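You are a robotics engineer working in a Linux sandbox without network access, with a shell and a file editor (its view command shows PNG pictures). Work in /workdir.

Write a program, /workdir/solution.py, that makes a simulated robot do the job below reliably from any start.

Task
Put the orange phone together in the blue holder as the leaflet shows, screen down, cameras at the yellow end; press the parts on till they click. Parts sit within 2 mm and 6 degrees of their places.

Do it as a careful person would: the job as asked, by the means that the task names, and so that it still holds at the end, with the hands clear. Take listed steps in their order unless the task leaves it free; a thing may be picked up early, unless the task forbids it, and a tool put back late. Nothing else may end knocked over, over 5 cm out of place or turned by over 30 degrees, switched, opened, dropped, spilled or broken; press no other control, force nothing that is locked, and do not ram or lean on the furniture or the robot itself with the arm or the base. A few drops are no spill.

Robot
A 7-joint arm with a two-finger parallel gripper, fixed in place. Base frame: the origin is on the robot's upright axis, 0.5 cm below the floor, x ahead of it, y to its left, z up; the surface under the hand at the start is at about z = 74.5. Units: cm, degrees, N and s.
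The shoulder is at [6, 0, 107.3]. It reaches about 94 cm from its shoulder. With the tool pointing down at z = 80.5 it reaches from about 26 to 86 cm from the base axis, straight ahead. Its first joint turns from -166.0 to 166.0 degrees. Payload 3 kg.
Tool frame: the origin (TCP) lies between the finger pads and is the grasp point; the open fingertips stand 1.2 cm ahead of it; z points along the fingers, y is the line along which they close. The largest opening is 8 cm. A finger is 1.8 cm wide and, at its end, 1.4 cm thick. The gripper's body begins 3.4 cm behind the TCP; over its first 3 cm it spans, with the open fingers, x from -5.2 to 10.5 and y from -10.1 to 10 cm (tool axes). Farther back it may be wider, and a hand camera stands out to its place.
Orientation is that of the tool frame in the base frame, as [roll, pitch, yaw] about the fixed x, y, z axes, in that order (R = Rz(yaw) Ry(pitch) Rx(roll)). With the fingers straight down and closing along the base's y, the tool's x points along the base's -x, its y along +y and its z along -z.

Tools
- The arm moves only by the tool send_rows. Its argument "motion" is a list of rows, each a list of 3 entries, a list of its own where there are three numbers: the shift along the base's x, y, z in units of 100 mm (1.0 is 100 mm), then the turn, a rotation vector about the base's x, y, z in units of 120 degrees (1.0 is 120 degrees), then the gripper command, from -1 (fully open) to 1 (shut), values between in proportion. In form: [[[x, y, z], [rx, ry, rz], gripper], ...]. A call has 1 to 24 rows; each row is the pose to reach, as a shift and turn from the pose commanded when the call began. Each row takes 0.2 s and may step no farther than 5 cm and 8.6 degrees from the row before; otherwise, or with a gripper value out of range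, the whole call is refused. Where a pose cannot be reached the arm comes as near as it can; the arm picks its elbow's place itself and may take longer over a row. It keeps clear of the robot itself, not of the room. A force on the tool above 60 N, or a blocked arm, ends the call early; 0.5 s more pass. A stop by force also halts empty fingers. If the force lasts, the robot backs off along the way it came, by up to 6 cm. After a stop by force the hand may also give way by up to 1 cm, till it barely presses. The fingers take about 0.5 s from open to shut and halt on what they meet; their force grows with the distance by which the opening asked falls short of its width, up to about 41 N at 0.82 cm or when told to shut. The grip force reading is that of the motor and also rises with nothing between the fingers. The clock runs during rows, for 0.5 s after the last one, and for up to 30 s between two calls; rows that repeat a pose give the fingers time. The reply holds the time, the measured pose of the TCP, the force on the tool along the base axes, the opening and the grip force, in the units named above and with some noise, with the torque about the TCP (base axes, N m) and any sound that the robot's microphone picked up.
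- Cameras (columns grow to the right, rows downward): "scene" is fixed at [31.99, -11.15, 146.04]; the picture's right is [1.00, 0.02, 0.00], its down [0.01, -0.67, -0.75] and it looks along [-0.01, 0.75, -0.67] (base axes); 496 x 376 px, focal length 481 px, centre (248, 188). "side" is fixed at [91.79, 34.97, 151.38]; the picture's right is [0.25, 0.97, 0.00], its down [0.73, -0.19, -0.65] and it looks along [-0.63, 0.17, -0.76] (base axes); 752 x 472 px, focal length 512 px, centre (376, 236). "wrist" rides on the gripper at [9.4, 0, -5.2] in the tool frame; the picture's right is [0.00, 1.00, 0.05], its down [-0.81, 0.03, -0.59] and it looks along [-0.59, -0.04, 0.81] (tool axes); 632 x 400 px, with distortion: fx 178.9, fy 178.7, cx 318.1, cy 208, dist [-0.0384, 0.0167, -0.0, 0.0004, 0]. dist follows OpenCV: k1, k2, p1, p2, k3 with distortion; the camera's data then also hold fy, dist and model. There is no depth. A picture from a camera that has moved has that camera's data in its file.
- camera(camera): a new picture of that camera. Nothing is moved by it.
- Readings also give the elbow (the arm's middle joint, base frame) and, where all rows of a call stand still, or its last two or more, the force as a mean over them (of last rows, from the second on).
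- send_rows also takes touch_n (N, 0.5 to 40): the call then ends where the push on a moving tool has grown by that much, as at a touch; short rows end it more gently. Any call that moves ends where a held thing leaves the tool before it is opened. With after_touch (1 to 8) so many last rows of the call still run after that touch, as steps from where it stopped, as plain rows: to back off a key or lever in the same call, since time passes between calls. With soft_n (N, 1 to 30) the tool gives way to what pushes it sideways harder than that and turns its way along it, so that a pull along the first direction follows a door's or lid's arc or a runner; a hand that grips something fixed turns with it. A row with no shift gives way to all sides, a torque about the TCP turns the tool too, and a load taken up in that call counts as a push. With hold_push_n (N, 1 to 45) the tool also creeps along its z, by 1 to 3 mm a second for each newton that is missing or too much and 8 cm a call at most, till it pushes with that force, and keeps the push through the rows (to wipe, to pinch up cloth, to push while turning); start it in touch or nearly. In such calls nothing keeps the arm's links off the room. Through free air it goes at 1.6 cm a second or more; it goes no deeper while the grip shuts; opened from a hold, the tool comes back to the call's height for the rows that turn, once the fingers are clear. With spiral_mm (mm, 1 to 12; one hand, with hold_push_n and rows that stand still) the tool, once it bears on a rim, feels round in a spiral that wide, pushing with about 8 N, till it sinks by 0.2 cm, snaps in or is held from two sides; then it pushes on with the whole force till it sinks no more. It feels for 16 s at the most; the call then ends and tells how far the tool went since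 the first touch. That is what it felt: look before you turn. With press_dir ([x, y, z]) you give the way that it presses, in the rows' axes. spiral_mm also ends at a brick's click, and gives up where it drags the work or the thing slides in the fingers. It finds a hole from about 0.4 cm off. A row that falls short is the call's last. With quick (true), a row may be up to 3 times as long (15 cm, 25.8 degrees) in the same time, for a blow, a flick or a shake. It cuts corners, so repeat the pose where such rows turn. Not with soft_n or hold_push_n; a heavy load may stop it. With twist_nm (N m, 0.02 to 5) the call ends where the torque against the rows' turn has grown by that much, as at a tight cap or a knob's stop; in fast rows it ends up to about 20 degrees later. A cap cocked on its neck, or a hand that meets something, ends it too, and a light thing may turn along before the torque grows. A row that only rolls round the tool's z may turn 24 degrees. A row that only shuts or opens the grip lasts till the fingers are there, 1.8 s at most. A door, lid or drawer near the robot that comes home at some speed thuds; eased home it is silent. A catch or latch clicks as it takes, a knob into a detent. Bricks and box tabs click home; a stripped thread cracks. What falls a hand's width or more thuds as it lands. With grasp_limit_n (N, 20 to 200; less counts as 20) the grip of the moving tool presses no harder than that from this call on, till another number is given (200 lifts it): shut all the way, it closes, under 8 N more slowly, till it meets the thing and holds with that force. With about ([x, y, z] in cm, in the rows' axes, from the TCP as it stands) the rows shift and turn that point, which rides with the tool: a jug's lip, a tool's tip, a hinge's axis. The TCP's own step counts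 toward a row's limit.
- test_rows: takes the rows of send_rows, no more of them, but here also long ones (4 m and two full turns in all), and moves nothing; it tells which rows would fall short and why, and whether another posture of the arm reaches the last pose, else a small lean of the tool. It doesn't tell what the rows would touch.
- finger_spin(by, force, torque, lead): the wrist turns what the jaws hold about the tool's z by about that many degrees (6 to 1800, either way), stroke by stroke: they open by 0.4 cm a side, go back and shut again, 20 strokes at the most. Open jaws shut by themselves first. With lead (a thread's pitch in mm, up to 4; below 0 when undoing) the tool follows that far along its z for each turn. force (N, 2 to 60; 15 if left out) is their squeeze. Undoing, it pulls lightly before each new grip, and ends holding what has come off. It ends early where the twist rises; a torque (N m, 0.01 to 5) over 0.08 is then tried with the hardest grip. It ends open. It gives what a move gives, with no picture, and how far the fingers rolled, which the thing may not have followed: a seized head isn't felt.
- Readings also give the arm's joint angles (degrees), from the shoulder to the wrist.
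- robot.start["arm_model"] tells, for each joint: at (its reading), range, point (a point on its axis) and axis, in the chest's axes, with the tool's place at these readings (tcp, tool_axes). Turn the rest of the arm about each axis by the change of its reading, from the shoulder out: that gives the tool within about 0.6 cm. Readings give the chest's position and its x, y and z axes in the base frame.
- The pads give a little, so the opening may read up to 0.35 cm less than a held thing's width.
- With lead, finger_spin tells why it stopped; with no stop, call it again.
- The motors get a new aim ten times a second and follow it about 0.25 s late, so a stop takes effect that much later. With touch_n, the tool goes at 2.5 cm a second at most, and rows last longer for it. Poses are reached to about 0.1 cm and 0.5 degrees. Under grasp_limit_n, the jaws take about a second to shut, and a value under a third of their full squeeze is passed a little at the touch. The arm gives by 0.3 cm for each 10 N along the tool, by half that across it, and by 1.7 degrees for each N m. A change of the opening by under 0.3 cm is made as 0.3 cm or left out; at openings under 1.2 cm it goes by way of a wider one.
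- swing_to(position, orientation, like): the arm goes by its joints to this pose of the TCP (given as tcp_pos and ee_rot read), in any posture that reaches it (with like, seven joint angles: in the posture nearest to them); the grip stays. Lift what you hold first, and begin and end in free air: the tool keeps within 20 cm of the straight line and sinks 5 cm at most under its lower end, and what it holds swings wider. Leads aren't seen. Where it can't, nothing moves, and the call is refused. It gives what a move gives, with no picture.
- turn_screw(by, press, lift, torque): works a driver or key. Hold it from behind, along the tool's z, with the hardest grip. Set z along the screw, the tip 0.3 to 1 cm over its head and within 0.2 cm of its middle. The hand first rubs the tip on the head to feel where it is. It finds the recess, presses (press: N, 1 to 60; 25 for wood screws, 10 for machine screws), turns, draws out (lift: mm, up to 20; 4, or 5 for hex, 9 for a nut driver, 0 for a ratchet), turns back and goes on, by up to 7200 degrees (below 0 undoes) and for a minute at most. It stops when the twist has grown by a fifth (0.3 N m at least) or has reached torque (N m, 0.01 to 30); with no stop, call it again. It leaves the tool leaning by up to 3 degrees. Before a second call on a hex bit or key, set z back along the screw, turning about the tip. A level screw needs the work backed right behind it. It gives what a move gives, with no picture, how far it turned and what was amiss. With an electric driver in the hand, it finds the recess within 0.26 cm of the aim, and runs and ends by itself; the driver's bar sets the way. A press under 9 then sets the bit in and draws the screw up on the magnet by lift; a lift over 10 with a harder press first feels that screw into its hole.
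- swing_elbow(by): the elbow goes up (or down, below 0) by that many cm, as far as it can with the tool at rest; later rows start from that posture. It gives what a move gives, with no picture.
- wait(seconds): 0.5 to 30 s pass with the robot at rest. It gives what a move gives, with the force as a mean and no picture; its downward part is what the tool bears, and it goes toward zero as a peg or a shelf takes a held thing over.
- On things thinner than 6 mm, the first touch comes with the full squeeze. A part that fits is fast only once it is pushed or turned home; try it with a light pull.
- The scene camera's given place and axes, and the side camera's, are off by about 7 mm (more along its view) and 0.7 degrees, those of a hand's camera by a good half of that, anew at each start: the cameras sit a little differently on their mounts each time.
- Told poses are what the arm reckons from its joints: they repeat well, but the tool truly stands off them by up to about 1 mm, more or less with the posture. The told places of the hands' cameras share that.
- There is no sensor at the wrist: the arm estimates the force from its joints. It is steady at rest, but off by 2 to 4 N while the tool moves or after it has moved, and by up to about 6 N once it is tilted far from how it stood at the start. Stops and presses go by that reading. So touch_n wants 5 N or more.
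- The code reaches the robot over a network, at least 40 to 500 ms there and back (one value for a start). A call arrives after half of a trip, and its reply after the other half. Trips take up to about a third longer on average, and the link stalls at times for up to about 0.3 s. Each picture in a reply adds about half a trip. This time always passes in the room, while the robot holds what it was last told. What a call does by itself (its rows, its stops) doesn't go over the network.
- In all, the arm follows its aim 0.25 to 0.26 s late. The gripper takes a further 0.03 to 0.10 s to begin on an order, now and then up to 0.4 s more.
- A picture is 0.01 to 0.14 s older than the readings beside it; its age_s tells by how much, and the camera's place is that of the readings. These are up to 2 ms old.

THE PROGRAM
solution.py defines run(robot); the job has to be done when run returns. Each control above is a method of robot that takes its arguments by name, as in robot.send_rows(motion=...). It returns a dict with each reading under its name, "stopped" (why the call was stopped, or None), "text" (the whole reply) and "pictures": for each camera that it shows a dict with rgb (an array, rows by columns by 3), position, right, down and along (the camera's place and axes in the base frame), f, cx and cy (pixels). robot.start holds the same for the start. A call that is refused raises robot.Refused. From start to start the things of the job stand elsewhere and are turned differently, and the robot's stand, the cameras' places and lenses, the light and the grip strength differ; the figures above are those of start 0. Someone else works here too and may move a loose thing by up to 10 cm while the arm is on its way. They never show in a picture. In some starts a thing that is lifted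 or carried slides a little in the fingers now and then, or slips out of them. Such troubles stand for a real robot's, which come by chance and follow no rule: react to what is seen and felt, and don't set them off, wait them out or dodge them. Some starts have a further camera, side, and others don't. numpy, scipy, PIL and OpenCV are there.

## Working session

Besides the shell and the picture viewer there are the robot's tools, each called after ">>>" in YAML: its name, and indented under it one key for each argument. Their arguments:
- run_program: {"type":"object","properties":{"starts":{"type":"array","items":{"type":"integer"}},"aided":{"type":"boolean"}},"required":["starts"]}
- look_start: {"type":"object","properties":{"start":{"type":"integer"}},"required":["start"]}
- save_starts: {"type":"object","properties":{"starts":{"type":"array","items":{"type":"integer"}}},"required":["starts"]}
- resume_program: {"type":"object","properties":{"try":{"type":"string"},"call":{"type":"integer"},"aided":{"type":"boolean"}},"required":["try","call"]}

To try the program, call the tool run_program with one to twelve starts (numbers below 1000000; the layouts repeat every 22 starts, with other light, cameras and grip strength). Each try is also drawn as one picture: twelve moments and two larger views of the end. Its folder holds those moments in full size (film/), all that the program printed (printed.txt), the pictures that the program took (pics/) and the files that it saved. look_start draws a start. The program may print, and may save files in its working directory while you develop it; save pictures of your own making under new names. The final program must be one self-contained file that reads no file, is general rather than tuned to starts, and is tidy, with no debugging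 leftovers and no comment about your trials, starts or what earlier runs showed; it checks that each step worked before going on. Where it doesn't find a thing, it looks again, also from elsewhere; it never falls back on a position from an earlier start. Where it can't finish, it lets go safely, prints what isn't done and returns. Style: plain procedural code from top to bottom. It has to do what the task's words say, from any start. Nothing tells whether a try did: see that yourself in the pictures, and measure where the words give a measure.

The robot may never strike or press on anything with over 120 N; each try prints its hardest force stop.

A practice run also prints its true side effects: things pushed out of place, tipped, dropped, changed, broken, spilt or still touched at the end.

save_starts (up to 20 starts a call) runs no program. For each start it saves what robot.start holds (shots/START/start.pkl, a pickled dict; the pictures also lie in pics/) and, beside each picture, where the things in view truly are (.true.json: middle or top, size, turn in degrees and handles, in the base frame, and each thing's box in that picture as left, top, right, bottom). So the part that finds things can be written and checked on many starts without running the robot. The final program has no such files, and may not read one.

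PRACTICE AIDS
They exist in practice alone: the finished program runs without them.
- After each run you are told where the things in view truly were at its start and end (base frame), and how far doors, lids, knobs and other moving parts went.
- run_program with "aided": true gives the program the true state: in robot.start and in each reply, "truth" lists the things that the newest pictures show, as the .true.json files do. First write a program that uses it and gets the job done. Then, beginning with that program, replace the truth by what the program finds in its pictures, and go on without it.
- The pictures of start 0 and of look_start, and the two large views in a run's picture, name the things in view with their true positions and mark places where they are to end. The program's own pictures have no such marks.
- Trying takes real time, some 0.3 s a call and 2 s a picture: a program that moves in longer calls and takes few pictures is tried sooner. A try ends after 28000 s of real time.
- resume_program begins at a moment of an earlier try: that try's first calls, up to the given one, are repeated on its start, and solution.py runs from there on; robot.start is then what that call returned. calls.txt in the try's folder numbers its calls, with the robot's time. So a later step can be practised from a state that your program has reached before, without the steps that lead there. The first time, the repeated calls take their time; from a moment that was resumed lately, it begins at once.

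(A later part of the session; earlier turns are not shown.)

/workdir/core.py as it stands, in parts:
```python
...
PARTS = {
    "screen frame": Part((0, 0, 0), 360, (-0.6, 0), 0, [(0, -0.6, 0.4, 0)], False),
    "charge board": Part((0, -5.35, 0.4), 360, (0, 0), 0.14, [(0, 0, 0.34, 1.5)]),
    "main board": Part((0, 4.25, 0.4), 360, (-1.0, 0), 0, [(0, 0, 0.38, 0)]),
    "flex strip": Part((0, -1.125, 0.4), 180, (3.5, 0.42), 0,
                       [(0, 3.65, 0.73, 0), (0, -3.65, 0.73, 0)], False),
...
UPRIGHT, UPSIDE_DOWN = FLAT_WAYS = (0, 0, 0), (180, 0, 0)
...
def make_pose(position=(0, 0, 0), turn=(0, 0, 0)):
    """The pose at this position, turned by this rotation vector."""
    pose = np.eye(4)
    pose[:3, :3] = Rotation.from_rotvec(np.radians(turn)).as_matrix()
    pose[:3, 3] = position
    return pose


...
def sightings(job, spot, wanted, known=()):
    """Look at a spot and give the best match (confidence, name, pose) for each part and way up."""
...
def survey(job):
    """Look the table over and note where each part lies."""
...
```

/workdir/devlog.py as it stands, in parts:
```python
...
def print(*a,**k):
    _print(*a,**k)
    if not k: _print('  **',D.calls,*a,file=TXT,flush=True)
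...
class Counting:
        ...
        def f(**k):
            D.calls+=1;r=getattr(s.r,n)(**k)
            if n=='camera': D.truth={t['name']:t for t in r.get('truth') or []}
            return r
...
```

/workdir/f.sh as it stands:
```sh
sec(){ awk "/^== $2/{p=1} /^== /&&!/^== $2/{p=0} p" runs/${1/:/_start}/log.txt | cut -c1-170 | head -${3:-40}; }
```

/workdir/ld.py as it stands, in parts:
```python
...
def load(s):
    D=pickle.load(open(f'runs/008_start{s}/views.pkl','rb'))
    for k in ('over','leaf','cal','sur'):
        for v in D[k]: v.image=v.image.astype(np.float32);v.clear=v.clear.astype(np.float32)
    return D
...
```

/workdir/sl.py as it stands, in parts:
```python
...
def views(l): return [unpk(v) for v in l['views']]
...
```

```bash
cd /workdir && cat src/6_setup.py; grep '^survey' runs/035_start58/log.txt; cat sl.py t19.py
```

```text
# ---------------------------------------------------------------------------
# Getting to know the workplace
# ---------------------------------------------------------------------------

def begin(robot):
    start = robot.start
    pose = tool_pose(start)
    return SimpleNamespace(
        robot=robot, reading=start, pose=pose, opening=FULL_OPENING, holding=None,
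        shoulder=np.add(start["chest position"], start["arm_model"]["point"][0]),
        camera=relative(pose, camera_pose(start["pictures"]["wrist"]))[:3, 3],
        correction=np.eye(4), white_balance=np.ones(3, np.float32), scale=1.0,
        table=TABLE_HEIGHT, clear_height=TABLE_HEIGHT + 8, leaflet=None, holder=None, phone=None,
        places={}, posts={}, mounted=[], blocked=[], clicks=0, catches=0)


def find_holder(job):
    """Find the holder in the fixed cameras' pictures, then face it and find it again."""
    middle = job.shoulder + (40, 35, TABLE_HEIGHT + PAD_ABOVE_TABLE - job.shoulder[2])
    _, guess = max((search(make_view(picture, np.eye(4)), "holder", 1, level_pose(middle), 50)
                    for picture in job.robot.start["pictures"].values()), key=first)
    for turn in (0, -25, 25, -50, 50):
        heading = np.clip(bearing(job, guess[:3, 3]) + turn, -30, 85)
        lookout = hand_pose(job.shoulder + 50 * direction(heading) - (0, 0, 5), heading)
        job.reading = job.robot.swing_to(
            position=list(lookout[:3, 3]), like=[heading, 0, 0, 130, 0, 50, 0],
            orientation=list(Rotation.from_matrix(lookout[:3, :3]).as_euler("xyz", degrees=True)))
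        job.pose = tool_pose(job.reading)
        ahead = np.append((job.shoulder + 65 * direction(heading))[:2], middle[2])
        score, job.holder = search(take_view(job), "holder", 1, level_pose(ahead), 30)
        if score > 0.45:
            return
    raise Trouble("the holder was not found")


def find_leaflet(job):
    """Find the plane of the leaflet, which stands behind the holder, and the colour of white."""
    heading = yaw_of(job.holder) + 90
    views = look_at(job, job.holder[:3, 3], heading, 10, 22, (-7, 0, 7))
    if not views:
        raise Trouble("the holder is out of reach")
    pixels = np.concatenate([view.image[view.clear > 0] for view in views])
    paleness = pixels.min(1)
    job.white_balance = 170 / np.median(pixels[paleness >= np.percentile(paleness, 92)], 0)
    _, job.holder = search(views[1], "holder", 1, job.holder, 6)
    points = np.concatenate([stereo_points(*pair) for pair in zip(views, views[1:])])
    points = apply(np.linalg.inv(job.holder), points)
    points = points[(points[:, 1] > 8) & (points[:, 2] > 1)]
    most, leaflet = 12, make_pose((0, 10, 0), (60, 0, 0))
    for yaw, slope in product(range(-45, 46), range(52, 76)):
        plane = level_pose((0, 0, 0), yaw) @ make_pose(turn=(slope, 0, 0))
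        local = points @ plane[:3, :3]
        near = np.abs(local[:, 2, None] - local[:, 2]) < 0.4
        if near.sum(1).max(initial=0) > most:
            local = local[near[near.sum(1).argmax()]]
            most, leaflet = len(local), plane @ make_pose((local.min(0) + local.max(0)) / 2)
    foot = -(leaflet[2, 3] + PAD_ABOVE_TABLE) / leaflet[2, 1]
    job.leaflet = job.holder @ leaflet @ make_pose((0, foot, 0.8))


def feel_holder(job):
    """Measure the height of the holder's pad with the fingertips."""
    job.opening = 0
    pose = fingertip_pose(job, apply(job.holder, (0, -2, 0)), yaw_of(job.holder))
    travel(job, pose)
    for _ in range(4):
        feel_down(job, raised(pose, -3))
        height = job.pose[2, 3]
        push(job, 8)
        if job.lowest[2, 3] > height - 0.2:
            job.holder = raised(job.holder, job.lowest[2, 3] - pose[2, 3])
            job.clear_height = job.holder[2, 3] + 2.7
            return
    raise Trouble("the holder was not felt")


def calibrate(job, name, guess):
    """Measure the camera's error and the kit's scale on a thing of known height; give its pose."""
    heading, views = yaw_of(guess) + 90, []
    for extra in (0, 2):
        for turn, back, height, aside in ((0, 8, 9, -3), (0, 8, 16, 4), (-85, 4, 11, 0),
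                                          (-85, 10, 10, 0), (85, 4, 11, 0), (85, 10, 10, 0)):
            views += look_at(job, apply(guess, (0, -1, 0)), heading + turn,
                             back + extra, height + extra, (aside,))
        share, scale, pose, correction = fit_camera(views, name, job.scale, guess)
        if share > 0.5:
            job.scale, job.correction = scale, correction
            job.table = job.holder[2, 3] - scale * PAD_ABOVE_TABLE
            job.camera = relative(job.pose, views[-1].pose)[:3, 3]
            return pose
    raise Trouble(f"the camera could not be checked on the {name}")


def table_spots(job, height):
    """Points at this height above the table, near enough together to see all of it."""
    z = job.scale * (height - PAD_ABOVE_TABLE)
    rows = [[(x, y, z) for x in range(-36, 37, 12)] for y in (-17, -5, 7)]
    return apply(job.holder, rows[0] + rows[1][::-1] + rows[2])


def covers(job, name, pose, point):
    """Whether a point is within the outline of a thing."""
    edge = DRAWINGS[name][0]
    x, y, _ = np.abs(apply(np.linalg.inv(pose), point))
    return x < job.scale * edge.width / 2 + 0.7 and y < job.scale * edge.length / 2 + 0.7


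def known_tops(job, name):
    """The middles of the posts and of the other loose parts."""
    return ([pose[:3, 3] for pose in job.posts.values()]
            + [apply(pose, face_of(drawing)) for pose, drawing in other_parts(job, name)])


def sightings(job, spot, wanted, known=()):
    """Look at a spot and give the best match (confidence, name, pose) for each part and way up."""
    found = []
    for view in look_at(job, spot, yaw_of(job.holder) + 90, 9, 16):
        size = job.scale * np.array([3.6, 7.6, 0])
        hide_box(view, job.holder, -size - (0, 0, 1.5), size + (0, 0, 0.5))
        hide_box(view, job.leaflet, (-LEAFLET_HALF_WIDTH, 1, -1), (LEAFLET_HALF_WIDTH, 10, -1))
        rule_out(view, known)
        for name, way in wanted:
            score, pose = search(view, name, job.scale, level_pose(spot), 10, way)
            share, pose = fit([view], drawing_of(name, way), job.scale, pose,
                              (0.3, 0.3, 0.1, 1, 1, 6))
            found.append(((2 * score + share) / 3 - PLAIN_DOUBT * (way != UPRIGHT), name,
                          pose @ lying(name, way, job.scale)[0]))
    return found


def survey(job):
    """Look the table over and note where each part lies."""
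    found = [sighting for spot in table_spots(job, POSTS_ABOVE_TABLE)
             for sighting in sightings(job, spot, [(name, UPRIGHT) for name in PARTS])]
    for confidence, name, pose in sorted(found, key=lambda s: -s[0] - 0.03 * radius_of(s[1])):
        taken = any(covers(job, *place, pose[:3, 3]) for place in job.places.items())
        if name not in job.places and not taken and confidence > 0.4:
            job.places[name] = pose
            job.posts[name] = level_pose((*pose[:2, 3], job.table + job.scale * POSTS_ABOVE_TABLE),
                                         yaw_of(pose))
survey {'back shell': '(59.98 23.04 74.67) -58.3', 'screen frame': '(73.39 9.88 74.98) -48.7', 'charging coil': '(63.50 14.37 74.96) -21.3', 'flex strip': '(38.45 62.15 74.95) -23.2', 'battery': '(70.01 19.70 74.94) 129.4', 'heat spreader': '(56.57 59.83 74.95) -10.5', 'loudspeaker': '(44.13 59.96 74.93) 74.3', 'earpiece': '(46.47 64.66 74.96) -11.6', 'vibration motor': '(54.85 54.80 74.97) 0.0', 'fingerprint reader': '(51.85 62.39 74.97) -0.0', 'main board': '(33.84 68.66 74.96) -55.6', 'small camera': '(49.39 57.17 74.95) -20.2', 'lens cover': '(46.88 51.92 74.93) -8.3', 'charge board': '(30.67 60.81 74.93) -26.4', 'memory module': '(42.23 54.52 74.95) 82.0', 'large camera': '(52.19 48.50 74.98) -18.5'}
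import sys,glob,re
from ld import *
def unpk(v):
    if v.image.ndim<3:
        v.image=cv2.imdecode(v.image,1).astype(np.float32);v.clear=np.unpackbits(v.clear).reshape(v.image.shape[:2]).astype(np.float32)
    v.unknown=np.ones_like(v.clear)
    return v
def loadlog(d):
    d=d if d.startswith('runs') else glob.glob('runs/'+d.replace(':','_start')+('' if ':' in d else '*'))[0]
    L=pickle.load(open(d+'/log.pkl','rb'))
    return L
def views(l): return [unpk(v) for v in l['views']]
def crop(v,P,n,s,size=400,draw=True,R=None,drawing=None,DP=None):
    r=R or max(radius_of(n)*1.15,1.8)
    c=project(v,apply(P,face_of(DRAWINGS[n])));d=(P[:3,3]-v.pose[:3,3])@v.pose[:3,2];h=r/d*v.focal[0]*1.15;k=size/2/h
    M=np.array([[k,0,size/2-k*c[0]],[0,k,size/2-k*c[1]]])
    im=cv2.warpAffine(np.uint8(255*(bgr(v)/255.)**.75),M,(size,size),flags=cv2.INTER_CUBIC)
    if draw:
        pts,nr,walls,_=edge_model(drawing or DRAWINGS[n]);Q=P if DP is None else DP
        f=((v.pose[:3,3]-apply(Q,pts*s))*(nr@Q[:3,:3].T)).sum(1)>0;pts=pts-np.outer(walls*f,(0,0,1))
        for p in project(v,apply(Q,pts*s))@M[:,:2].T+M[:,2]: cv2.circle(im,(int(p[0]*16),int(p[1]*16)),8,(255,0,255),-1,cv2.LINE_AA,4)
    return im
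if __name__=='__main__':
    ims=[];lab=[];items=[]
    for a in sys.argv[1:]:
        if re.match(r'0\d\d(:\d+)?$',a): L=loadlog(a);continue
        I=[int(x) for x in a.split(',')] if a[0].isdigit() else [i for i,l in enumerate(L) if re.search(a,l['tag'])]
        items+=[(i,L[i],k,v) for i in I for k,v in enumerate(views(L[i]))]
    n=len(items);cols=2 if n<=4 else 3 if n<=6 else 4 if n<=12 else 6 if n<=24 else 8
    for i,l,k,v in items:
        P=l['poses'][k] if 'poses' in l else l['pose'];ph=l['tag'][0]=='p'
        ims.append(crop(v,P,l['name'],l['scale'],1260//cols,R=3.5 if ph else None,drawing=phone_drawing(l['mounted']) if ph else None,DP=l['phone'] if ph else None));lab.append(f"{i} {l['tag']}")
    mont(ims,cols,'v/a.png',1,lab)
# survey offline with the leaflet masked: margin between the true sighting and the best false one
from sl import *
import core
from multiprocessing import Pool
cv2.setNumThreads(1)
def one(d):
    L=pickle.load(open(d+'/log.pkl','rb'));S=pickle.load(open(d+'/states.pkl','rb'))
    j=SimpleNamespace(**pickle.loads(S['screen frame'][1]))
    j.leaflet=j.leaflet@make_pose((0,(j.table-j.leaflet[2,3])/j.leaflet[2,1],0))
    F=[];T={}
    for l in L[:23]: T.update(l['truth'])
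    for l in L[:23]:
        if l['tag'][0]!='s': continue
        core.look_at=lambda *a:views(l)
        F+=core.sightings(j,l['spot'],[(n,UPRIGHT) for n in PARTS])
    o=d[5:]+' gap %.1f'%min(apply(np.linalg.inv(j.leaflet),T[TN[n]]['centre'])[2] for n in PARTS if TN[n] in T)
    for n in PARTS:
        if TN[n] not in T: continue
        c=T[TN[n]]['centre'];C=np.array([T[TN[m]]['centre'] for m in PARTS if TN[m] in T])
        a=max([q for q,m,P in F if m==n and np.linalg.norm(P[:3,3]-c)<1.5],default=0)
        b=max([q for q,m,P in F if m==n and np.linalg.norm(P[:3,3]-C,axis=1).min()>1.5],default=0)
        if a-b<.1: o+=' %s %.2f/%.2f'%(n[:9],a,b)
    return o
if __name__=='__main__': print('\n'.join(Pool(2).map(one,[f[:-8] for a in sys.argv[1:] for f in sorted(glob.glob('runs/%s_*/log.pkl'%a))])))
```

```bash
cd /workdir && cat src/4_vision.py
```

```text
# ---------------------------------------------------------------------------
# Finding and measuring things in pictures
# ---------------------------------------------------------------------------

def camera_pose(picture):
    pose = make_pose(picture["position"])
    axes = np.column_stack([picture[key] for key in ("right", "down", "along")])
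    pose[:3, :3] = Rotation.from_matrix(axes).as_matrix()
    return pose


def make_view(picture, correction):
    """A picture ready to measure in; correction is the error of the camera's told pose."""
    told = camera_pose(picture)
    return SimpleNamespace(
        image=cv2.GaussianBlur(np.float32(picture["rgb"]), (0, 0), 0.6),
        clear=np.ones(picture["rgb"].shape[:2], np.float32),
        unknown=np.ones(picture["rgb"].shape[:2], np.float32),
        told=told, pose=told @ correction,
        focal=np.array([picture["f"], picture.get("fy", picture["f"])]),
        centre=np.array([picture["cx"], picture["cy"]]),
        distortion=np.array(picture.get("dist", np.zeros(5)), float))


def project(view, points, camera=None):
    """The pixels of base-frame points; far outside the picture for those that can't be seen."""
    camera = view.pose if camera is None else camera
    local = (points - camera[:3, 3]) @ camera[:3, :3]
    x, y = (np.clip(local[..., i] / np.maximum(local[..., 2], 1e-3), -3, 3) for i in (0, 1))
    k1, k2, p1, p2, k3 = view.distortion
    r2 = x * x + y * y
    gain = 1 + r2 * (k1 + r2 * (k2 + r2 * k3))
    u = x * gain + 2 * p1 * x * y + p2 * (r2 + 2 * x * x)
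    v = y * gain + 2 * p2 * x * y + p1 * (r2 + 2 * y * y)
    return np.stack([u, v], -1) * view.focal + view.centre


def rays(view, pixels):
    """The base-frame directions in which these pixels look."""
    flat = cv2.undistortPoints(((pixels - view.centre) / view.focal)[:, None], np.eye(3),
                               view.distortion)[:, 0]
    return unit(np.column_stack([flat, np.ones(len(flat))]) @ view.pose[:3, :3].T)


def sample(image, pixels, method=cv2.INTER_LINEAR):
    return cv2.remap(image, np.float32(pixels), None, method)


def hide_box(view, pose, low, high):
    """Mark the pixels that a box covers as not to be used."""
    grid = np.meshgrid(*np.linspace(low, high, 5).T)
    pixels = project(view, apply(pose, np.stack(grid, -1).reshape(-1, 3)))
    cv2.fillConvexPoly(view.clear, cv2.convexHull(np.int32(np.round(pixels))), 0)


def rule_out(view, points):
    """Mark the pixels round these points: what is there is known not to be an overturned part."""
    for point in points:
        radius = 0.45 * view.focal[0] / np.linalg.norm(point - view.pose[:3, 3])
        cv2.circle(view.unknown, np.int32(np.round(project(view, point))), round(radius), 0, -1)


def outline(patch, spacing):
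    """Points round a patch, and the outward normal at each."""
    points, normals = [], []
    half = np.array([patch.width, patch.length]) / 2 - patch.radius
    for side in range(4):
        out, along = direction(90 * side), direction(90 * side + 90)
        depth, span = half[side % 2], half[1 - side % 2]
        count = int(2 * span / spacing)
        for step in np.arange(count) - (count - 1) / 2:
            points.append(out * (depth + patch.radius) + along * step * spacing)
            normals.append(out)
        count = round(np.pi / 2 * patch.radius / spacing)
        for step in np.arange(count) + 0.5:
            normals.append(direction(90 * (side + step / count)))
            points.append(out * depth + along * span + patch.radius * normals[-1])
    return np.array(points) + (patch.x, patch.y, patch.z), np.array(normals)


def paint(patches, points):
    """The colour of a drawing at these points; zero where it has none."""
    colours = np.zeros(points.shape[:-1] + (3,), np.float32)
    for patch in patches:
        half = np.array([patch.width, patch.length]) / 2 - patch.radius
        beyond = np.maximum(np.abs(points[..., :2] - (patch.x, patch.y)) - half, 0)
        colours[np.linalg.norm(beyond, axis=-1) <= patch.radius] = patch.colour
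    return colours


def shades(rgb):
    """Log brightness and two hue channels, which change little with the light."""
    red, green, blue = np.moveaxis(np.log(np.maximum(rgb, 0) + 20), -1, 0)
    return np.stack([(red + green + blue) / 3, 1.4 * (red - green),
                     0.6 * (red + green) - 1.2 * blue], -1)


def edge_field(image):
    """For each pixel the direction of the edge there, as a doubled angle; short where faint."""
    dx, dy = (cv2.Sobel(image, cv2.CV_32F, *order) / 8 for order in ((1, 0), (0, 1)))
    xx, yy, xy = (dx * dx).sum(-1), (dy * dy).sum(-1), (dx * dy).sum(-1)
    return np.stack([xx - yy, 2 * xy]) / (xx + yy + 0.003)


def square_grid(radius, cell):
    steps = np.arange(-round(radius / cell), round(radius / cell) + 1) * cell
    x, y = np.meshgrid(steps, steps)
    return np.stack([x, y, 0 * x], -1)


@lru_cache(None)
def drawing_of(name, way):
    """The drawing of a thing that lies this way up. All faces but the top are plain."""
    (body, *rest), (_, (width, length, height)) = DRAWINGS[name], lying(name, way)
    if way == UPRIGHT:
        return DRAWINGS[name]
    if way != UPSIDE_DOWN:
        return (Patch(0, 0, width, length, 0, height, body.colour),)
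    blocks = [patch for patch in rest if patch.wall and not paint([body], np.array(patch[:2])).any()]
    holes = [patch for patch in rest if patch in SHELL_HOLES]
    return tuple(patch._replace(y=-patch.y, z=height - patch.z + patch.wall, wall=0, sharp=True)
                 for patch in (body, *blocks, *holes))


def face_of(drawing):
    """The middle of the face on which most of a drawing's pattern lies."""
    return np.array([0, 0, next(patch.z for patch in drawing if patch.sharp)])


def radius_of(name):
    return np.hypot(DRAWINGS[name][0].width, DRAWINGS[name][0].length) / 2


def size_of(name):
    """The size of the box round a part."""
    return np.max([(2 * abs(patch.x) + patch.width, 2 * abs(patch.y) + patch.length, patch.z)
                   for patch in DRAWINGS[name]], 0)


def lying(name, turn, scale=1.0):
    """For a part that is turned over like this: its pose on the ground, and its size as it lies."""
    size = scale * size_of(name)
    turned = np.abs(apply(make_pose(turn=turn), size))
    return make_pose((0, 0, turned[2] / 2), turn) @ make_pose((0, 0, -size[2] / 2)), turned


def ways_to_lie(name):
    """The ways up in which a part can rest and that can be told apart."""
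    return [way for way in WAYS_UP[:4] if lying(name, way)[1][2] < 4
            and (way != UPSIDE_DOWN or len(DRAWINGS[name]) > 1)]


def period_of(name, way):
    """The turn after which a thing that lies this way up looks the same again."""
    if way not in FLAT_WAYS:
        return 180
    return PARTS[name].period if name in PARTS else 360


def way_up(pose):
    """Which of the ways to lie a part is nearest to."""
    return max(WAYS_UP, key=lambda turn: make_pose(turn=turn)[2, :3] @ pose[2, :3])


@lru_cache(None)
def templates(name, way):
    """The cell size at which a thing is searched for, and its looks at every turn."""
    radius = radius_of(name)
    cell = 0.07 if radius < 1.5 else 0.12 if radius < 4 else 0.22
    grid = square_grid(1.3 * radius + 2 * cell, cell)
    size = len(grid)
    fine = square_grid((3 * size - 1) / 2 * cell / 3, cell / 3)
    period = period_of(name, way)
    looks = []
    for yaw in np.arange(0, period, 10 if radius < 2.5 else 5):
        colours = paint(drawing_of(name, way), apply(level_pose((0, 0, 0), -yaw), fine))
        inside = np.float32(colours.any(-1))
        colours[inside == 0] = GREY
        inside, colours = (cv2.resize(cv2.GaussianBlur(image, (0, 0), 1.5), (size, size),
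                                      interpolation=cv2.INTER_AREA) for image in (inside, colours))
        body, reach = np.float32(inside > 0.7), np.float32(inside > 0.01)
        tones = shades(colours)
        edges = edge_field(tones) * reach
        tones[..., 0] -= tones[body > 0, 0].mean()
        tones = np.moveaxis(tones, -1, 0) * body
        layers = [*edges / np.linalg.norm(edges), *tones / np.linalg.norm(tones), reach, body]
        looks.append((wrap(yaw, period), np.float16(layers)))
    return cell, looks


def search(view, name, scale, plane, radius, way=UPRIGHT, turn=90):
    """The best match (score up to 1, pose) for a thing that lies in the x-y plane of a pose.

    It is within radius of that pose and, lengthwise, turned from it by no more than turn.
    """
    drawing, (cell, looks) = drawing_of(name, way), templates(name, way)
    margin = looks[0][1].shape[-1] // 2
    grid = square_grid(radius / scale + margin * cell, cell) * scale
    pixels = project(view, apply(plane, grid + scale * face_of(drawing)))
    fine = sample(view.image, cv2.resize(pixels, None, fx=2, fy=2))
    tones = shades(cv2.resize(fine, pixels.shape[:2], interpolation=cv2.INTER_AREA))
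    seen = cv2.erode(np.float32(sample(view.clear, pixels) > 0.99), None)
    allowed = sample(view.unknown, pixels[margin:-margin, margin:-margin]) if way != UPRIGHT else 1
    tone_weight = 0.5 if way == UPRIGHT or np.ptp(drawing[0].colour) else 0
    edges = edge_field(tones) * seen
    tones = np.moveaxis(tones - np.float32([tones[..., 0].mean(), 0, 0]), -1, 0)
    size = [fft.next_fast_len(len(grid), True)] * 2
    spectra = fft.rfft2(np.concatenate(
        [edges, tones, [(edges ** 2).sum(0), (tones ** 2).sum(0), seen]]), size)
    count = len(grid) - 2 * margin
    best = (0, plane)
    for yaw, look in looks:
        if abs(wrap(yaw, 180)) > turn:
            continue
        kernel = np.conj(fft.rfft2(np.float32(look), size))
        both = spectra[:7] * kernel
        sums = [both[:2].sum(0), both[2:5].sum(0), both[5], both[6],
                spectra[2] * kernel[6], spectra[7] * kernel[6]]
        edge, tone, edge_power, tone_power, brightness, visible = (
            fft.irfft2(np.array(sums), size)[:, :count, :count])
        area = np.count_nonzero(look[6])
        edge /= np.sqrt(np.maximum(edge_power, 0) + 0.01 * area)
        tone /= np.sqrt(np.maximum(tone_power - brightness ** 2 / area, 0) + 0.002 * area)
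        scores = (edge + tone_weight * (tone - edge)) * (visible > 0.85 * area) * allowed
        row, column = np.unravel_index(scores.argmax(), scores.shape)
        if scores[row, column] > best[0]:
            best = scores[row, column], plane @ level_pose(grid[row + margin, column + margin], yaw)
    return best


@lru_cache(None)
def edge_model(patches):
    """Points on a drawing's sharp edges: place, normal, wall height and colour step inward."""
    found = []
    for index, patch in enumerate(patches):
        if not patch.sharp:
            continue
        points, normals = outline(patch, np.clip((patch.width + patch.length) / 30, 0.08, 0.2))
        inner, outer = points - 0.02 * normals, points + 0.02 * normals
        beside = paint(patches, outer)
        steps = unit(shades(np.float32(patch.colour)) - shades(beside))
        steps[~beside.any(-1)] = 0
        keep = ~paint(patches[index + 1:], inner).any(-1) & (beside != patch.colour).any(-1)
        found.append([a[keep] for a in (points, normals, np.full(len(keep), patch.wall), steps)])
    return [np.concatenate(column) for column in zip(*found)]


def find_edges(view, drawing, scale, pose, reach):
    """Where a thing's edges lie in a view, within reach pixels of where the pose puts them."""
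    points, normals, walls, steps = edge_model(drawing)
    outward = normals @ pose[:3, :3].T
    facing = ((view.pose[:3, 3] - apply(pose, points * scale)) * outward).sum(1) > 0
    points = points - np.outer(walls * facing, (0, 0, 1))
    places = apply(pose, points * scale)
    pixels = project(view, places)
    along = unit(project(view, places + 0.01 * np.cross(pose[:3, 2], outward)) - pixels)
    across = along[:, ::-1] * (-1, 1)
    offsets = np.arange(-reach - 0.75, reach + 0.8, 0.25)
    lines = pixels[:, None] + offsets[:, None] * across[:, None]
    profile = sum(sample(view.image, lines + k * along[:, None], cv2.INTER_CUBIC)
                  for k in (-1, 0, 1)) / 3
    strength = np.linalg.norm(profile[:, :-4] - profile[:, 4:], axis=-1)
    tones = shades(profile)
    agreement = (unit(tones[:, :-4] - tones[:, 4:]) * steps[:, None]).sum(-1)
    agreement[~steps.any(-1)] = 1
    before, here, after = strength[:, :-2], strength[:, 1:-1], strength[:, 2:]
    merit = here * (here > before) * (here >= after) * (agreement[:, 1:-1] > 0.2)
    peak = np.arange(len(points)), merit.argmax(1)
    bend = np.minimum(before[peak] - 2 * here[peak] + after[peak], -1e-6)
    shift = offsets[peak[1] + 3] + 0.125 * (before[peak] - after[peak]) / bend
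    visible = sample(view.clear, lines).min(1) > 0.99
    good = visible & (merit[peak] > 3)
    return SimpleNamespace(
        view=view, points=points[good], across=across[good], visible=visible.sum(),
        pixels=(pixels + shift[:, None] * across)[good],
        weight=np.minimum(merit[peak][good] / 15, 1))


def edge_errors(edges, scale, pose, camera=None):
    expected = project(edges.view, apply(pose, edges.points * scale), camera)
    return ((expected - edges.pixels) * edges.across).sum(1)


def agreeing_share(found, scale, pose):
    agree = sum((np.abs(edge_errors(edges, scale, pose)) < 0.7).sum() for edges in found)
    return agree / max(sum(edges.visible for edges in found), 20)


def soften(errors, limit):
    """Errors whose squares grow only slowly beyond the limit, so that strays count little."""
    return np.sign(errors) * limit * np.sqrt(np.log1p((errors / limit) ** 2))


def fit(views, drawing, scale, guess, freedom, reaches=(4, 2.5, 1.5, 1.5)):
    """Fit a drawing to the views. Gives the share of its edges that agree, and its pose.

    freedom tells how far the pose may be from the guess: x, y, z and the turns about them.
    """
    def pose_at(change):
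        return guess @ make_pose(*np.split(change * freedom, 2))

    def errors(change):
        pose = pose_at(change)
        return np.concatenate([soften(edge_errors(edges, scale, pose), reach / 4) * edges.weight
                               for edges in found] + [change])

    change = np.zeros(6)
    for reach in reaches:
        found = [find_edges(view, drawing, scale, pose_at(change), reach) for view in views]
        change = least_squares(errors, change, max_nfev=15).x
    return agreeing_share(found, scale, pose_at(change)), pose_at(change)


def fit_camera(views, name, scale, guess):
    """Fit the camera's correction and the kit's scale to views of a level thing of known height.

    Gives the share of edges that agree, the scale, the thing's pose and the correction.
    """
    def solution(change):
        shift, turn, (x, y, yaw), (growth,) = np.split(change, (3, 6, 9))
        return (scale + 0.05 * growth, guess @ level_pose((x, y, 0), 5 * yaw),
                make_pose(shift, 0.4 * turn))

    def errors(change):
        size, pose, correction = solution(change)
        return np.concatenate([
            soften(edge_errors(edges, size, pose, edges.view.told @ correction), reach / 4)
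            * edges.weight for edges in found] + [change])

    drawing, found = DRAWINGS[name], []
    for view in views:
        matches = [search(view, name, scale, raised(guess, height), 3, turn=15)
                   for height in np.arange(-2.5, 2.6, 0.5)]
        share, pose = max((fit([view], drawing, scale, pose, (0.5, 0.5, 0.5, 0.3, 0.3, 4))
                           for _, pose in matches), key=first)
        if share > 0.55:
            found.append(find_edges(view, drawing, scale, pose, 2))
    change = np.zeros(10)
    for reach in (40, 4, 2.5, 1.5, 1.5):
        change = least_squares(errors, change, max_nfev=20).x
        size, pose, correction = solution(change)
        for view in views:
            view.pose = view.told @ correction
        found = [find_edges(view, drawing, size, pose, min(reach, 4)) for view in views]
    return agreeing_share(found, size, pose), size, pose, correction


def meeting_depth(base, ray, other):
    """How far along a ray it passes nearest to another one that starts base away from it."""
    across = np.cross(ray, other)
    return (np.cross(base, other) * across).sum(-1) / ((across ** 2).sum(-1) + 1e-9)


def stereo_points(view, other):
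    """The base-frame places of the spots that can be recognised in both views."""
    spots, marks = zip(*(cv2.SIFT_create(contrastThreshold=0.02).detectAndCompute(
        np.uint8(v.image.mean(-1).clip(0, 255)), np.uint8(v.clear)) for v in (view, other)))
    if min(map(len, spots)) < 2:
        return np.zeros((0, 3))
    pairs = np.array([(a.queryIdx, a.trainIdx) for a, b in cv2.BFMatcher().knnMatch(*marks, k=2)
                      if a.distance < 0.7 * b.distance], int).reshape(-1, 2)
    if not len(pairs):
        return np.zeros((0, 3))
    a, b = (rays(v, cv2.KeyPoint_convert(found))[index]
            for v, found, index in zip((view, other), spots, pairs.T))
    base = other.pose[:3, 3] - view.pose[:3, 3]
    depth = meeting_depth(base, a, b)
    meet = (np.abs(unit(np.cross(a, b)) @ base) < 0.25) & (depth > 12) & (depth < 70)
    return (view.pose[:3, 3] + depth[:, None] * a)[meet]


@lru_cache(None)
def face_model(name):
    """A grid of points on a part's top, which of them belong to it, and its shades there."""
    grid = square_grid(1.3 * radius_of(name), radius_of(name) / 40)
    grid[..., 2] = paint([patch._replace(colour=patch.z) for patch in DRAWINGS[name]], grid)[..., 0]
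    colours = paint(DRAWINGS[name], grid)
    return grid, cv2.erode(np.float32(colours.any(-1)), None), shades(colours)


def likeness(view, name, scale, pose):
    """How well the pattern on a part's top agrees with a view, from -1 to 1."""
    grid, inside, drawn = face_model(name)
    pixels = project(view, apply(pose, grid * scale))
    weight = inside * sample(view.clear, pixels)

    def details(tones):
        fine, coarse = (cv2.GaussianBlur(tones * weight[..., None], (0, 0), blur)
                        / (cv2.GaussianBlur(weight, (0, 0), blur)[..., None] + 1e-6) for blur in (1, 6))
        return unit(((fine - coarse) * weight[..., None]).ravel())

    return details(drawn) @ details(shades(sample(view.image, pixels)))


def search_both(views, name, way, scale, plane, radius, turn=90):
    """Search two views. Gives the mean score, and each match moved to where the two rays meet."""
    face, eyes = scale * face_of(drawing_of(name, way)), [view.pose[:3, 3] for view in views]
    scores, poses = zip(*(search(view, name, scale, plane, radius, way, turn) for view in views))
    ray, other = (unit(apply(pose, face) - eye) for pose, eye in zip(poses, eyes))
    meeting = eyes[0] + meeting_depth(eyes[1] - eyes[0], ray, other) * ray
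    if (abs(unit(np.cross(ray, other)) @ (eyes[1] - eyes[0])) < 0.3 + 0.1 * radius_of(name)
            and abs(meeting[2] - apply(plane, face)[2]) < 3):
        poses = [make_pose(meeting - apply(pose, face)) @ pose for pose in poses]
    return np.mean(scores), poses[::1 if scores[0] > scores[1] else -1]


def find_tilt(views, name, way, scale, pose):
    """Tilt a match this way and that for as long as it gets better."""
    for step in (16, 16, 12, 8, 4):
        planes = [pose] + [pose @ make_pose(turn=step * direction(yaw)) for yaw in range(0, 360, 60)]
        _, (pose, _) = max((search_both(views, name, way, scale, plane, 0.4 + 0.1 * radius_of(name), 10)
                            for plane in planes), key=first)
    return pose


def locate(views, name, way, scale, centre, tilted):
    """The best match in two views for a part that lies this way up, level or tilted, near a point.

    Gives its merit, which also counts the pattern on the top, a confidence up to 1, and the pose
    of the plane on which it rests.
    """
    _, guesses = search_both(views, name, way, scale, level_pose(centre), 2.5)
    if tilted:
        guesses = [find_tilt(views, name, way, scale, guesses[0])] * 2
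    matches = [search(view, name, scale, guess, 0.8, way) for view, guess in zip(views, guesses)]
    changes = [np.eye(4)]
    if way not in FLAT_WAYS or PARTS[name].period == 360:
        changes += [level_pose((0, 0, 0), 180)]
    if DRAWINGS[name][0].length > 4 * DRAWINGS[name][0].width:
        changes += [level_pose((0, along, 0)) for along in (-0.4, 0.4)]
    tilt, results = 10 if tilted else 1, []
    for (score, guess), change in product(matches, changes):
        share, pose = fit(views, drawing_of(name, way), scale, guess @ change, (0.3, 0.3, 0.3, tilt, tilt, 6))
        part = pose @ lying(name, way, scale)[0]
        pattern = sum(likeness(view, name, scale, part) - 0.2 for view in views
                      if relative(part, view.pose)[2, 3] > 1) / 2
        if len(DRAWINGS[name]) == 1:
            pattern = 0.15 * (way == UPRIGHT)
        results.append(((score + share) / 2 + pattern, (score + share) / 2, pose))
    return max(results, key=first)
```

```bash
cd /workdir && cat > t20.py <<'E'
# survey offline: cache all sightings
from sl import *
import core,os
from multiprocessing import Pool
cv2.setNumThreads(1)
def one(d):
    L=pickle.load(open(d+'/log.pkl','rb'));S=pickle.load(open(d+'/states.pkl','rb'))
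    j=SimpleNamespace(**pickle.loads(S['screen frame'][1]))
    j.leaflet=j.leaflet@make_pose((0,(j.table-j.leaflet[2,3])/j.leaflet[2,1],0))
    F=[]
    for i,l in enumerate(L[:23]):
        if l['tag'][0]!='s': continue
        core.look_at=lambda *a:views(l)
        F+=[(*s,i) for s in core.sightings(j,l['spot'],[(n,UPRIGHT) for n in PARTS])]
    pickle.dump(F,open(d+'/survey.pkl','wb'))
if __name__=='__main__': Pool(2).map(one,[f[:-8] for a in sys.argv[1:] for f in sorted(glob.glob('runs/%s*/log.pkl'%a))])
E
time python t20.py 035_start58 && python - <<'E'
import pickle,numpy as np
F=pickle.load(open('runs/035_start58/survey.pkl','rb'))
for c,n,P,i in sorted(F,key=lambda s:-s[0]):
    if c>.5 and (n in('fingerprint reader','large camera') or np.hypot(*(P[:2,3]-(51.8,62.4)))<1.5): print('%.2f'%c,n,P[:3,3].round(1),i)
E
. ./f.sh; sec 035:58 large 30
```

```text
0.78 fingerprint reader [51.8 62.4 75. ] 13
0.75 fingerprint reader [33.8 70.5 75. ] 1
0.74 fingerprint reader [51.9 62.4 75. ] 16
0.72 fingerprint reader [44.3 60.  75. ] 14
0.70 fingerprint reader [52.5 49.8 74.9] 17
0.67 fingerprint reader [52.6 49.7 75. ] 12
0.64 large camera [52.  62.4 74.9] 16
0.63 large camera [51.9 62.3 74.9] 17
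0.59 fingerprint reader [52.2 48.5 75. ] 11
0.58 large camera [51.8 62.4 75. ] 13
0.57 fingerprint reader [46.5 50.8 74.9] 3
0.56 fingerprint reader [63.6 14.3 75. ] 6
0.53 fingerprint reader [74.1 10.7 75. ] 7
0.53 fingerprint reader [45.4 65.2 75. ] 15
0.53 fingerprint reader [63.4 14.3 75. ] 9
0.52 loudspeaker [51.9 62.3 74.9] 17
0.51 fingerprint reader [40.3 54.  75. ] 2
0.51 large camera [29.3 61.2 74.9] 14
== large camera call 356 t 520.5
  phone 50 -0.1 0.0 0.07 share 0.61
  loc 51  U0.27/0.34 D0.42/0.33 x0.51/0.32 y0.51/0.32 U~0.44/0.40 D~0.48/0.39 (53.26 46.57 75.58) -114.0 tilt 90  
  sight 52 0.47 (46.2 52.3) 0.43 (55.4 43.9) 0.55 (56.0 58.7) 0.55 (55.7 58.2)
  loc 53  U0.25/0.29 D0.19/0.09 x0.56/0.47 y0.56/0.47 U~0.33/0.39 D~0.57/0.47 (57.42 59.98 74.71) -27.0 tilt 165  
  loc 54  U0.19/0.24 D0.18/0.09 x0.58/0.48 y0.58/0.48 U~0.33/0.41 D~0.26/0.17 (57.20 59.45 74.10) 157.2 tilt 90  
  sight 55 0.47 (46.4 52.3) 0.43 (54.0 46.2) 0.50 (54.6 43.8) 0.50 (54.6 43.8)
  loc 56  U0.01/0.25 D0.22/0.12 x0.10/0.13 y0.10/0.13 U~0.06/0.27 D~0.40/0.30 (56.46 40.80 76.15) 32.4 tilt 166  
  sight 57 0.72 (51.9 63.0) 0.50 (56.8 45.3) 0.58 (56.9 59.1) 0.58 (56.6 58.5)
  loc 58  U1.16/0.73 D0.42/0.32 x0.16/0.06 y0.16/0.06 U~1.19/0.76 D~0.48/0.38 (51.85 62.40 74.97) -35.6 tilt 0  
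  take 395 off -0.3 -0.1 -0.0 open 1.10/1.23 lean 0 wrist 91
  letgo 399 -0.3 0.8 -0.0 [-0.1, -1.5, -1.2]
   gf [(1.61, 0.0), (1.61, 0.0)]
  phone 59 0.1 -0.0 0.03 share 0.64
  loc 60  U0.84/0.60 D0.43/0.34 x0.57/0.47 y0.57/0.47 U~1.02/0.74 D~0.76/0.66 (48.63 33.30 73.48) 36.0 tilt 0  
  take 414 off -0.1 0.4 0.3 open 1.10/1.23 lean 0 wrist -2
  hand 61  | 0.54 y-0.3 r0.6 | 0.56 y-0.0 r0.4 (63.19 45.38 77.29) -54.7 
  letgo 428 0.2 0.3 -0.5 [1.4, 0.5, 2.5]
    ! 429 ['heard: snap'] (63.18 45.55 77.51) -145.2
   gf [(1.61, 0.1), (1.61, 0.0)]
  touch 432 -0.1 lean 0
  push 442  7/0:-0.4 14/-1:-0.7 23/-3:-0.9 27/0:-0.8 37/-3:-0.9 41/-0:-1.0 42/1:-0.9 48/0:-0.6 51/-2:-0.6 -0/0:0.1 | xy -0.1 -0.5
real	1m2.828s
user	0m59.443s
sys	0m3.484s
```

```bash
cd /workdir && python sl.py 035:58 58,60,61,89,97,102; sed -n 1,131p src/1_head.py | grep -n -A6 -E '"(large camera|fingerprint reader|vibration motor|small camera)"'
```

```text
94:    "small camera": (
95-        Patch(0, 0, 1.1, 1.1, 0, 0.42, STEEL, 0.42, False),
96-        Patch(0, 0, 1.0, 1.0, 0.1, 0.46, GOLD),
97-        disc(0, 0, 0.68, 0.58, BLACK, 0.12),
98-        disc(0, 0, 0.45, 0.6, NAVY, sharp=False)),
99:    "large camera": (
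100-        Patch(0, 0, 1.3, 1.3, 0, 0.42, STEEL, 0.42, False),
101-        Patch(0, 0, 1.2, 1.2, 0.15, 0.46, DARK),
102-        disc(0, 0, 0.6, 0.6, NAVY)),
103-    "loudspeaker": (
104-        Patch(0, 0, 1.6, 1.4, 0, 0.48, WHITE, 0.48),
105-        Patch(0, 0, 1.24, 1.04, 0.31, 0.5, DARK),
--
107:    "vibration motor": (
108-        disc(0, 0, 1.2, 0.42, STEEL, 0.42, False),
109-        disc(0, 0, 0.9, 0.45, RED)),
110-    "battery": (
111-        Patch(0, 0, 5.16, 5.76, 0, 0.56, YELLOW, 0.56),
112-        Patch(0, -0.085, 5.16, 5.16, 0, 0.56, WHITE),
113-        *[Patch(*mark, 0, 0.56, STEEL, sharp=False) for mark in (
--
122:    "fingerprint reader": (
123-        disc(0, 0, 1.4, 0.36, STEEL, 0.2, False),
124-        disc(0, 0, 1.12, 0.38, BLACK)),
125-    "lens cover": (
126-        Patch(0, 0, 3.5, 2.0, 0.5, 0.38, BLACK, 0.22),
127-        *[disc(x, 0, d, 0.41, colour) for x in (-0.785, 0.785)
128-          for d, colour in ((1.02, STEEL), (0.83, NAVY))]),
```

View /workdir/v/a.png

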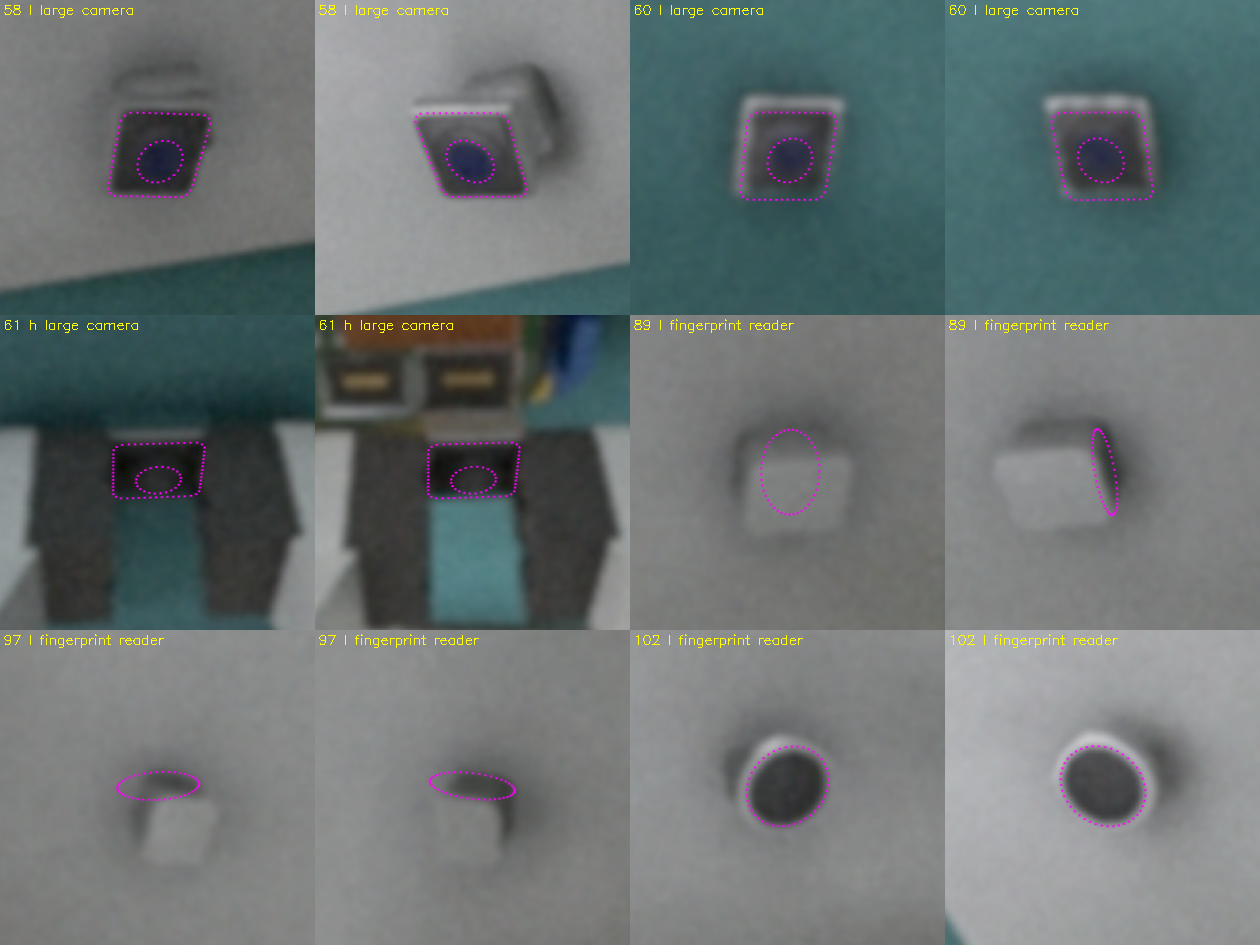

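```bash
cd /workdir && ls runs | tr '\n' ' ' | cut -c1-1500; echo; python sl.py 035:63 77,78,86 035:51 78,79,82; (nohup python t20.py 035 030 > /tmp/t20.log 2>&1 &) ; grep -n -A6 '"back shell"' src/1_head.py; grep -n -A12 '"screen frame"' src/1_head.py; grep -n -A3 SHELL_HOLES src/1_head.py | head
```

```text
003_start4 004_start4 005_start23 006_start23 007_start23 008_start10 008_start12 008_start15 008_start19 008_start2 008_start20 008_start21 008_start6 009_start23 010_start23 011_start23 012_start4 013_start4 014_start4 015_start4 016_start4 017_start4 018_start23 019_start23 020_start4 021_start10 021_start15 021_start19 021_start2 021_start3 021_start4 021_start6 021_start9 022_start4 023_start0 023_start10 023_start11 023_start12 023_start13 023_start15 023_start20 023_start6 023_start8 023_start9 024_start13 025_start0 025_start11 025_start13 025_start15 025_start21 025_start3 025_start8 025_start9 026_start4 027_start8 028_start21 029_start3 030_start27 030_start29 030_start30 030_start33 030_start36 030_start38 030_start39 030_start40 030_start43 030_start45 031_start43 032_start43 033_start43 034_start43 035_start46 035_start48 035_start50 035_start51 035_start54 035_start56 035_start58 035_start63 035_start64 

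120:    "back shell": (
121-        Patch(0, 0, 6.0, 13.6, 0.9, 1.15, ORANGE, 1.0), *SHELL_HOLES),
122-    "fingerprint reader": (
123-        disc(0, 0, 1.4, 0.36, STEEL, 0.2, False),
124-        disc(0, 0, 1.12, 0.38, BLACK)),
125-    "lens cover": (
126-        Patch(0, 0, 3.5, 2.0, 0.5, 0.38, BLACK, 0.22),
52:    "screen frame": (
53-        Patch(0, 0, 6.0, 13.6, 0.9, 0.4, DARK, 0.4, False),
54-        Patch(0, 0, 5.65, 13.15, 0.8, 0.4, STEEL, sharp=False),
55-        Patch(0, -1.08, 5.5, 6.1, 0, 0.6, DARK, sharp=False),
56-        Patch(0, -1.08, 5.65, 4.2, 0, 0.4, STEEL, sharp=False),
57-        Patch(0, -1.08, 5.2, 5.8, 0, 0.4, GREY, sharp=False),
58-        Patch(-1.65, -1.08, 1.515, 5.225, 0, 0.4, WHITE),
59-        Patch(1.65, -1.08, 1.515, 5.225, 0, 0.4, WHITE),
60-        Patch(0, -1.08, 1.17, 5.86, 0, 0.4, DARK),
61-        Patch(-0.95, 3.94, 1.8, 1.92, 0.2, 0.4, COPPER),
62-        disc(1.055, 5.66, 0.43, 0.4, DARK)),
63-    "charge board": (
64-        Patch(0, 0, 5.4, 2.2, 0.5, 0.24, BLUE, 0.24),
42:SHELL_HOLES = (Patch(-0.99, 5.52, 3.0, 1.45, 0.3, 1.15, DARK), disc(0, 2.55, 1.0, 1.15, GREY))
43-
44-DRAWINGS = {
45-    "holder": (
--
121:        Patch(0, 0, 6.0, 13.6, 0.9, 1.15, ORANGE, 1.0), *SHELL_HOLES),
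122-    "fingerprint reader": (
123-        disc(0, 0, 1.4, 0.36, STEEL, 0.2, False),
124-        disc(0, 0, 1.12, 0.38, BLACK)),
```

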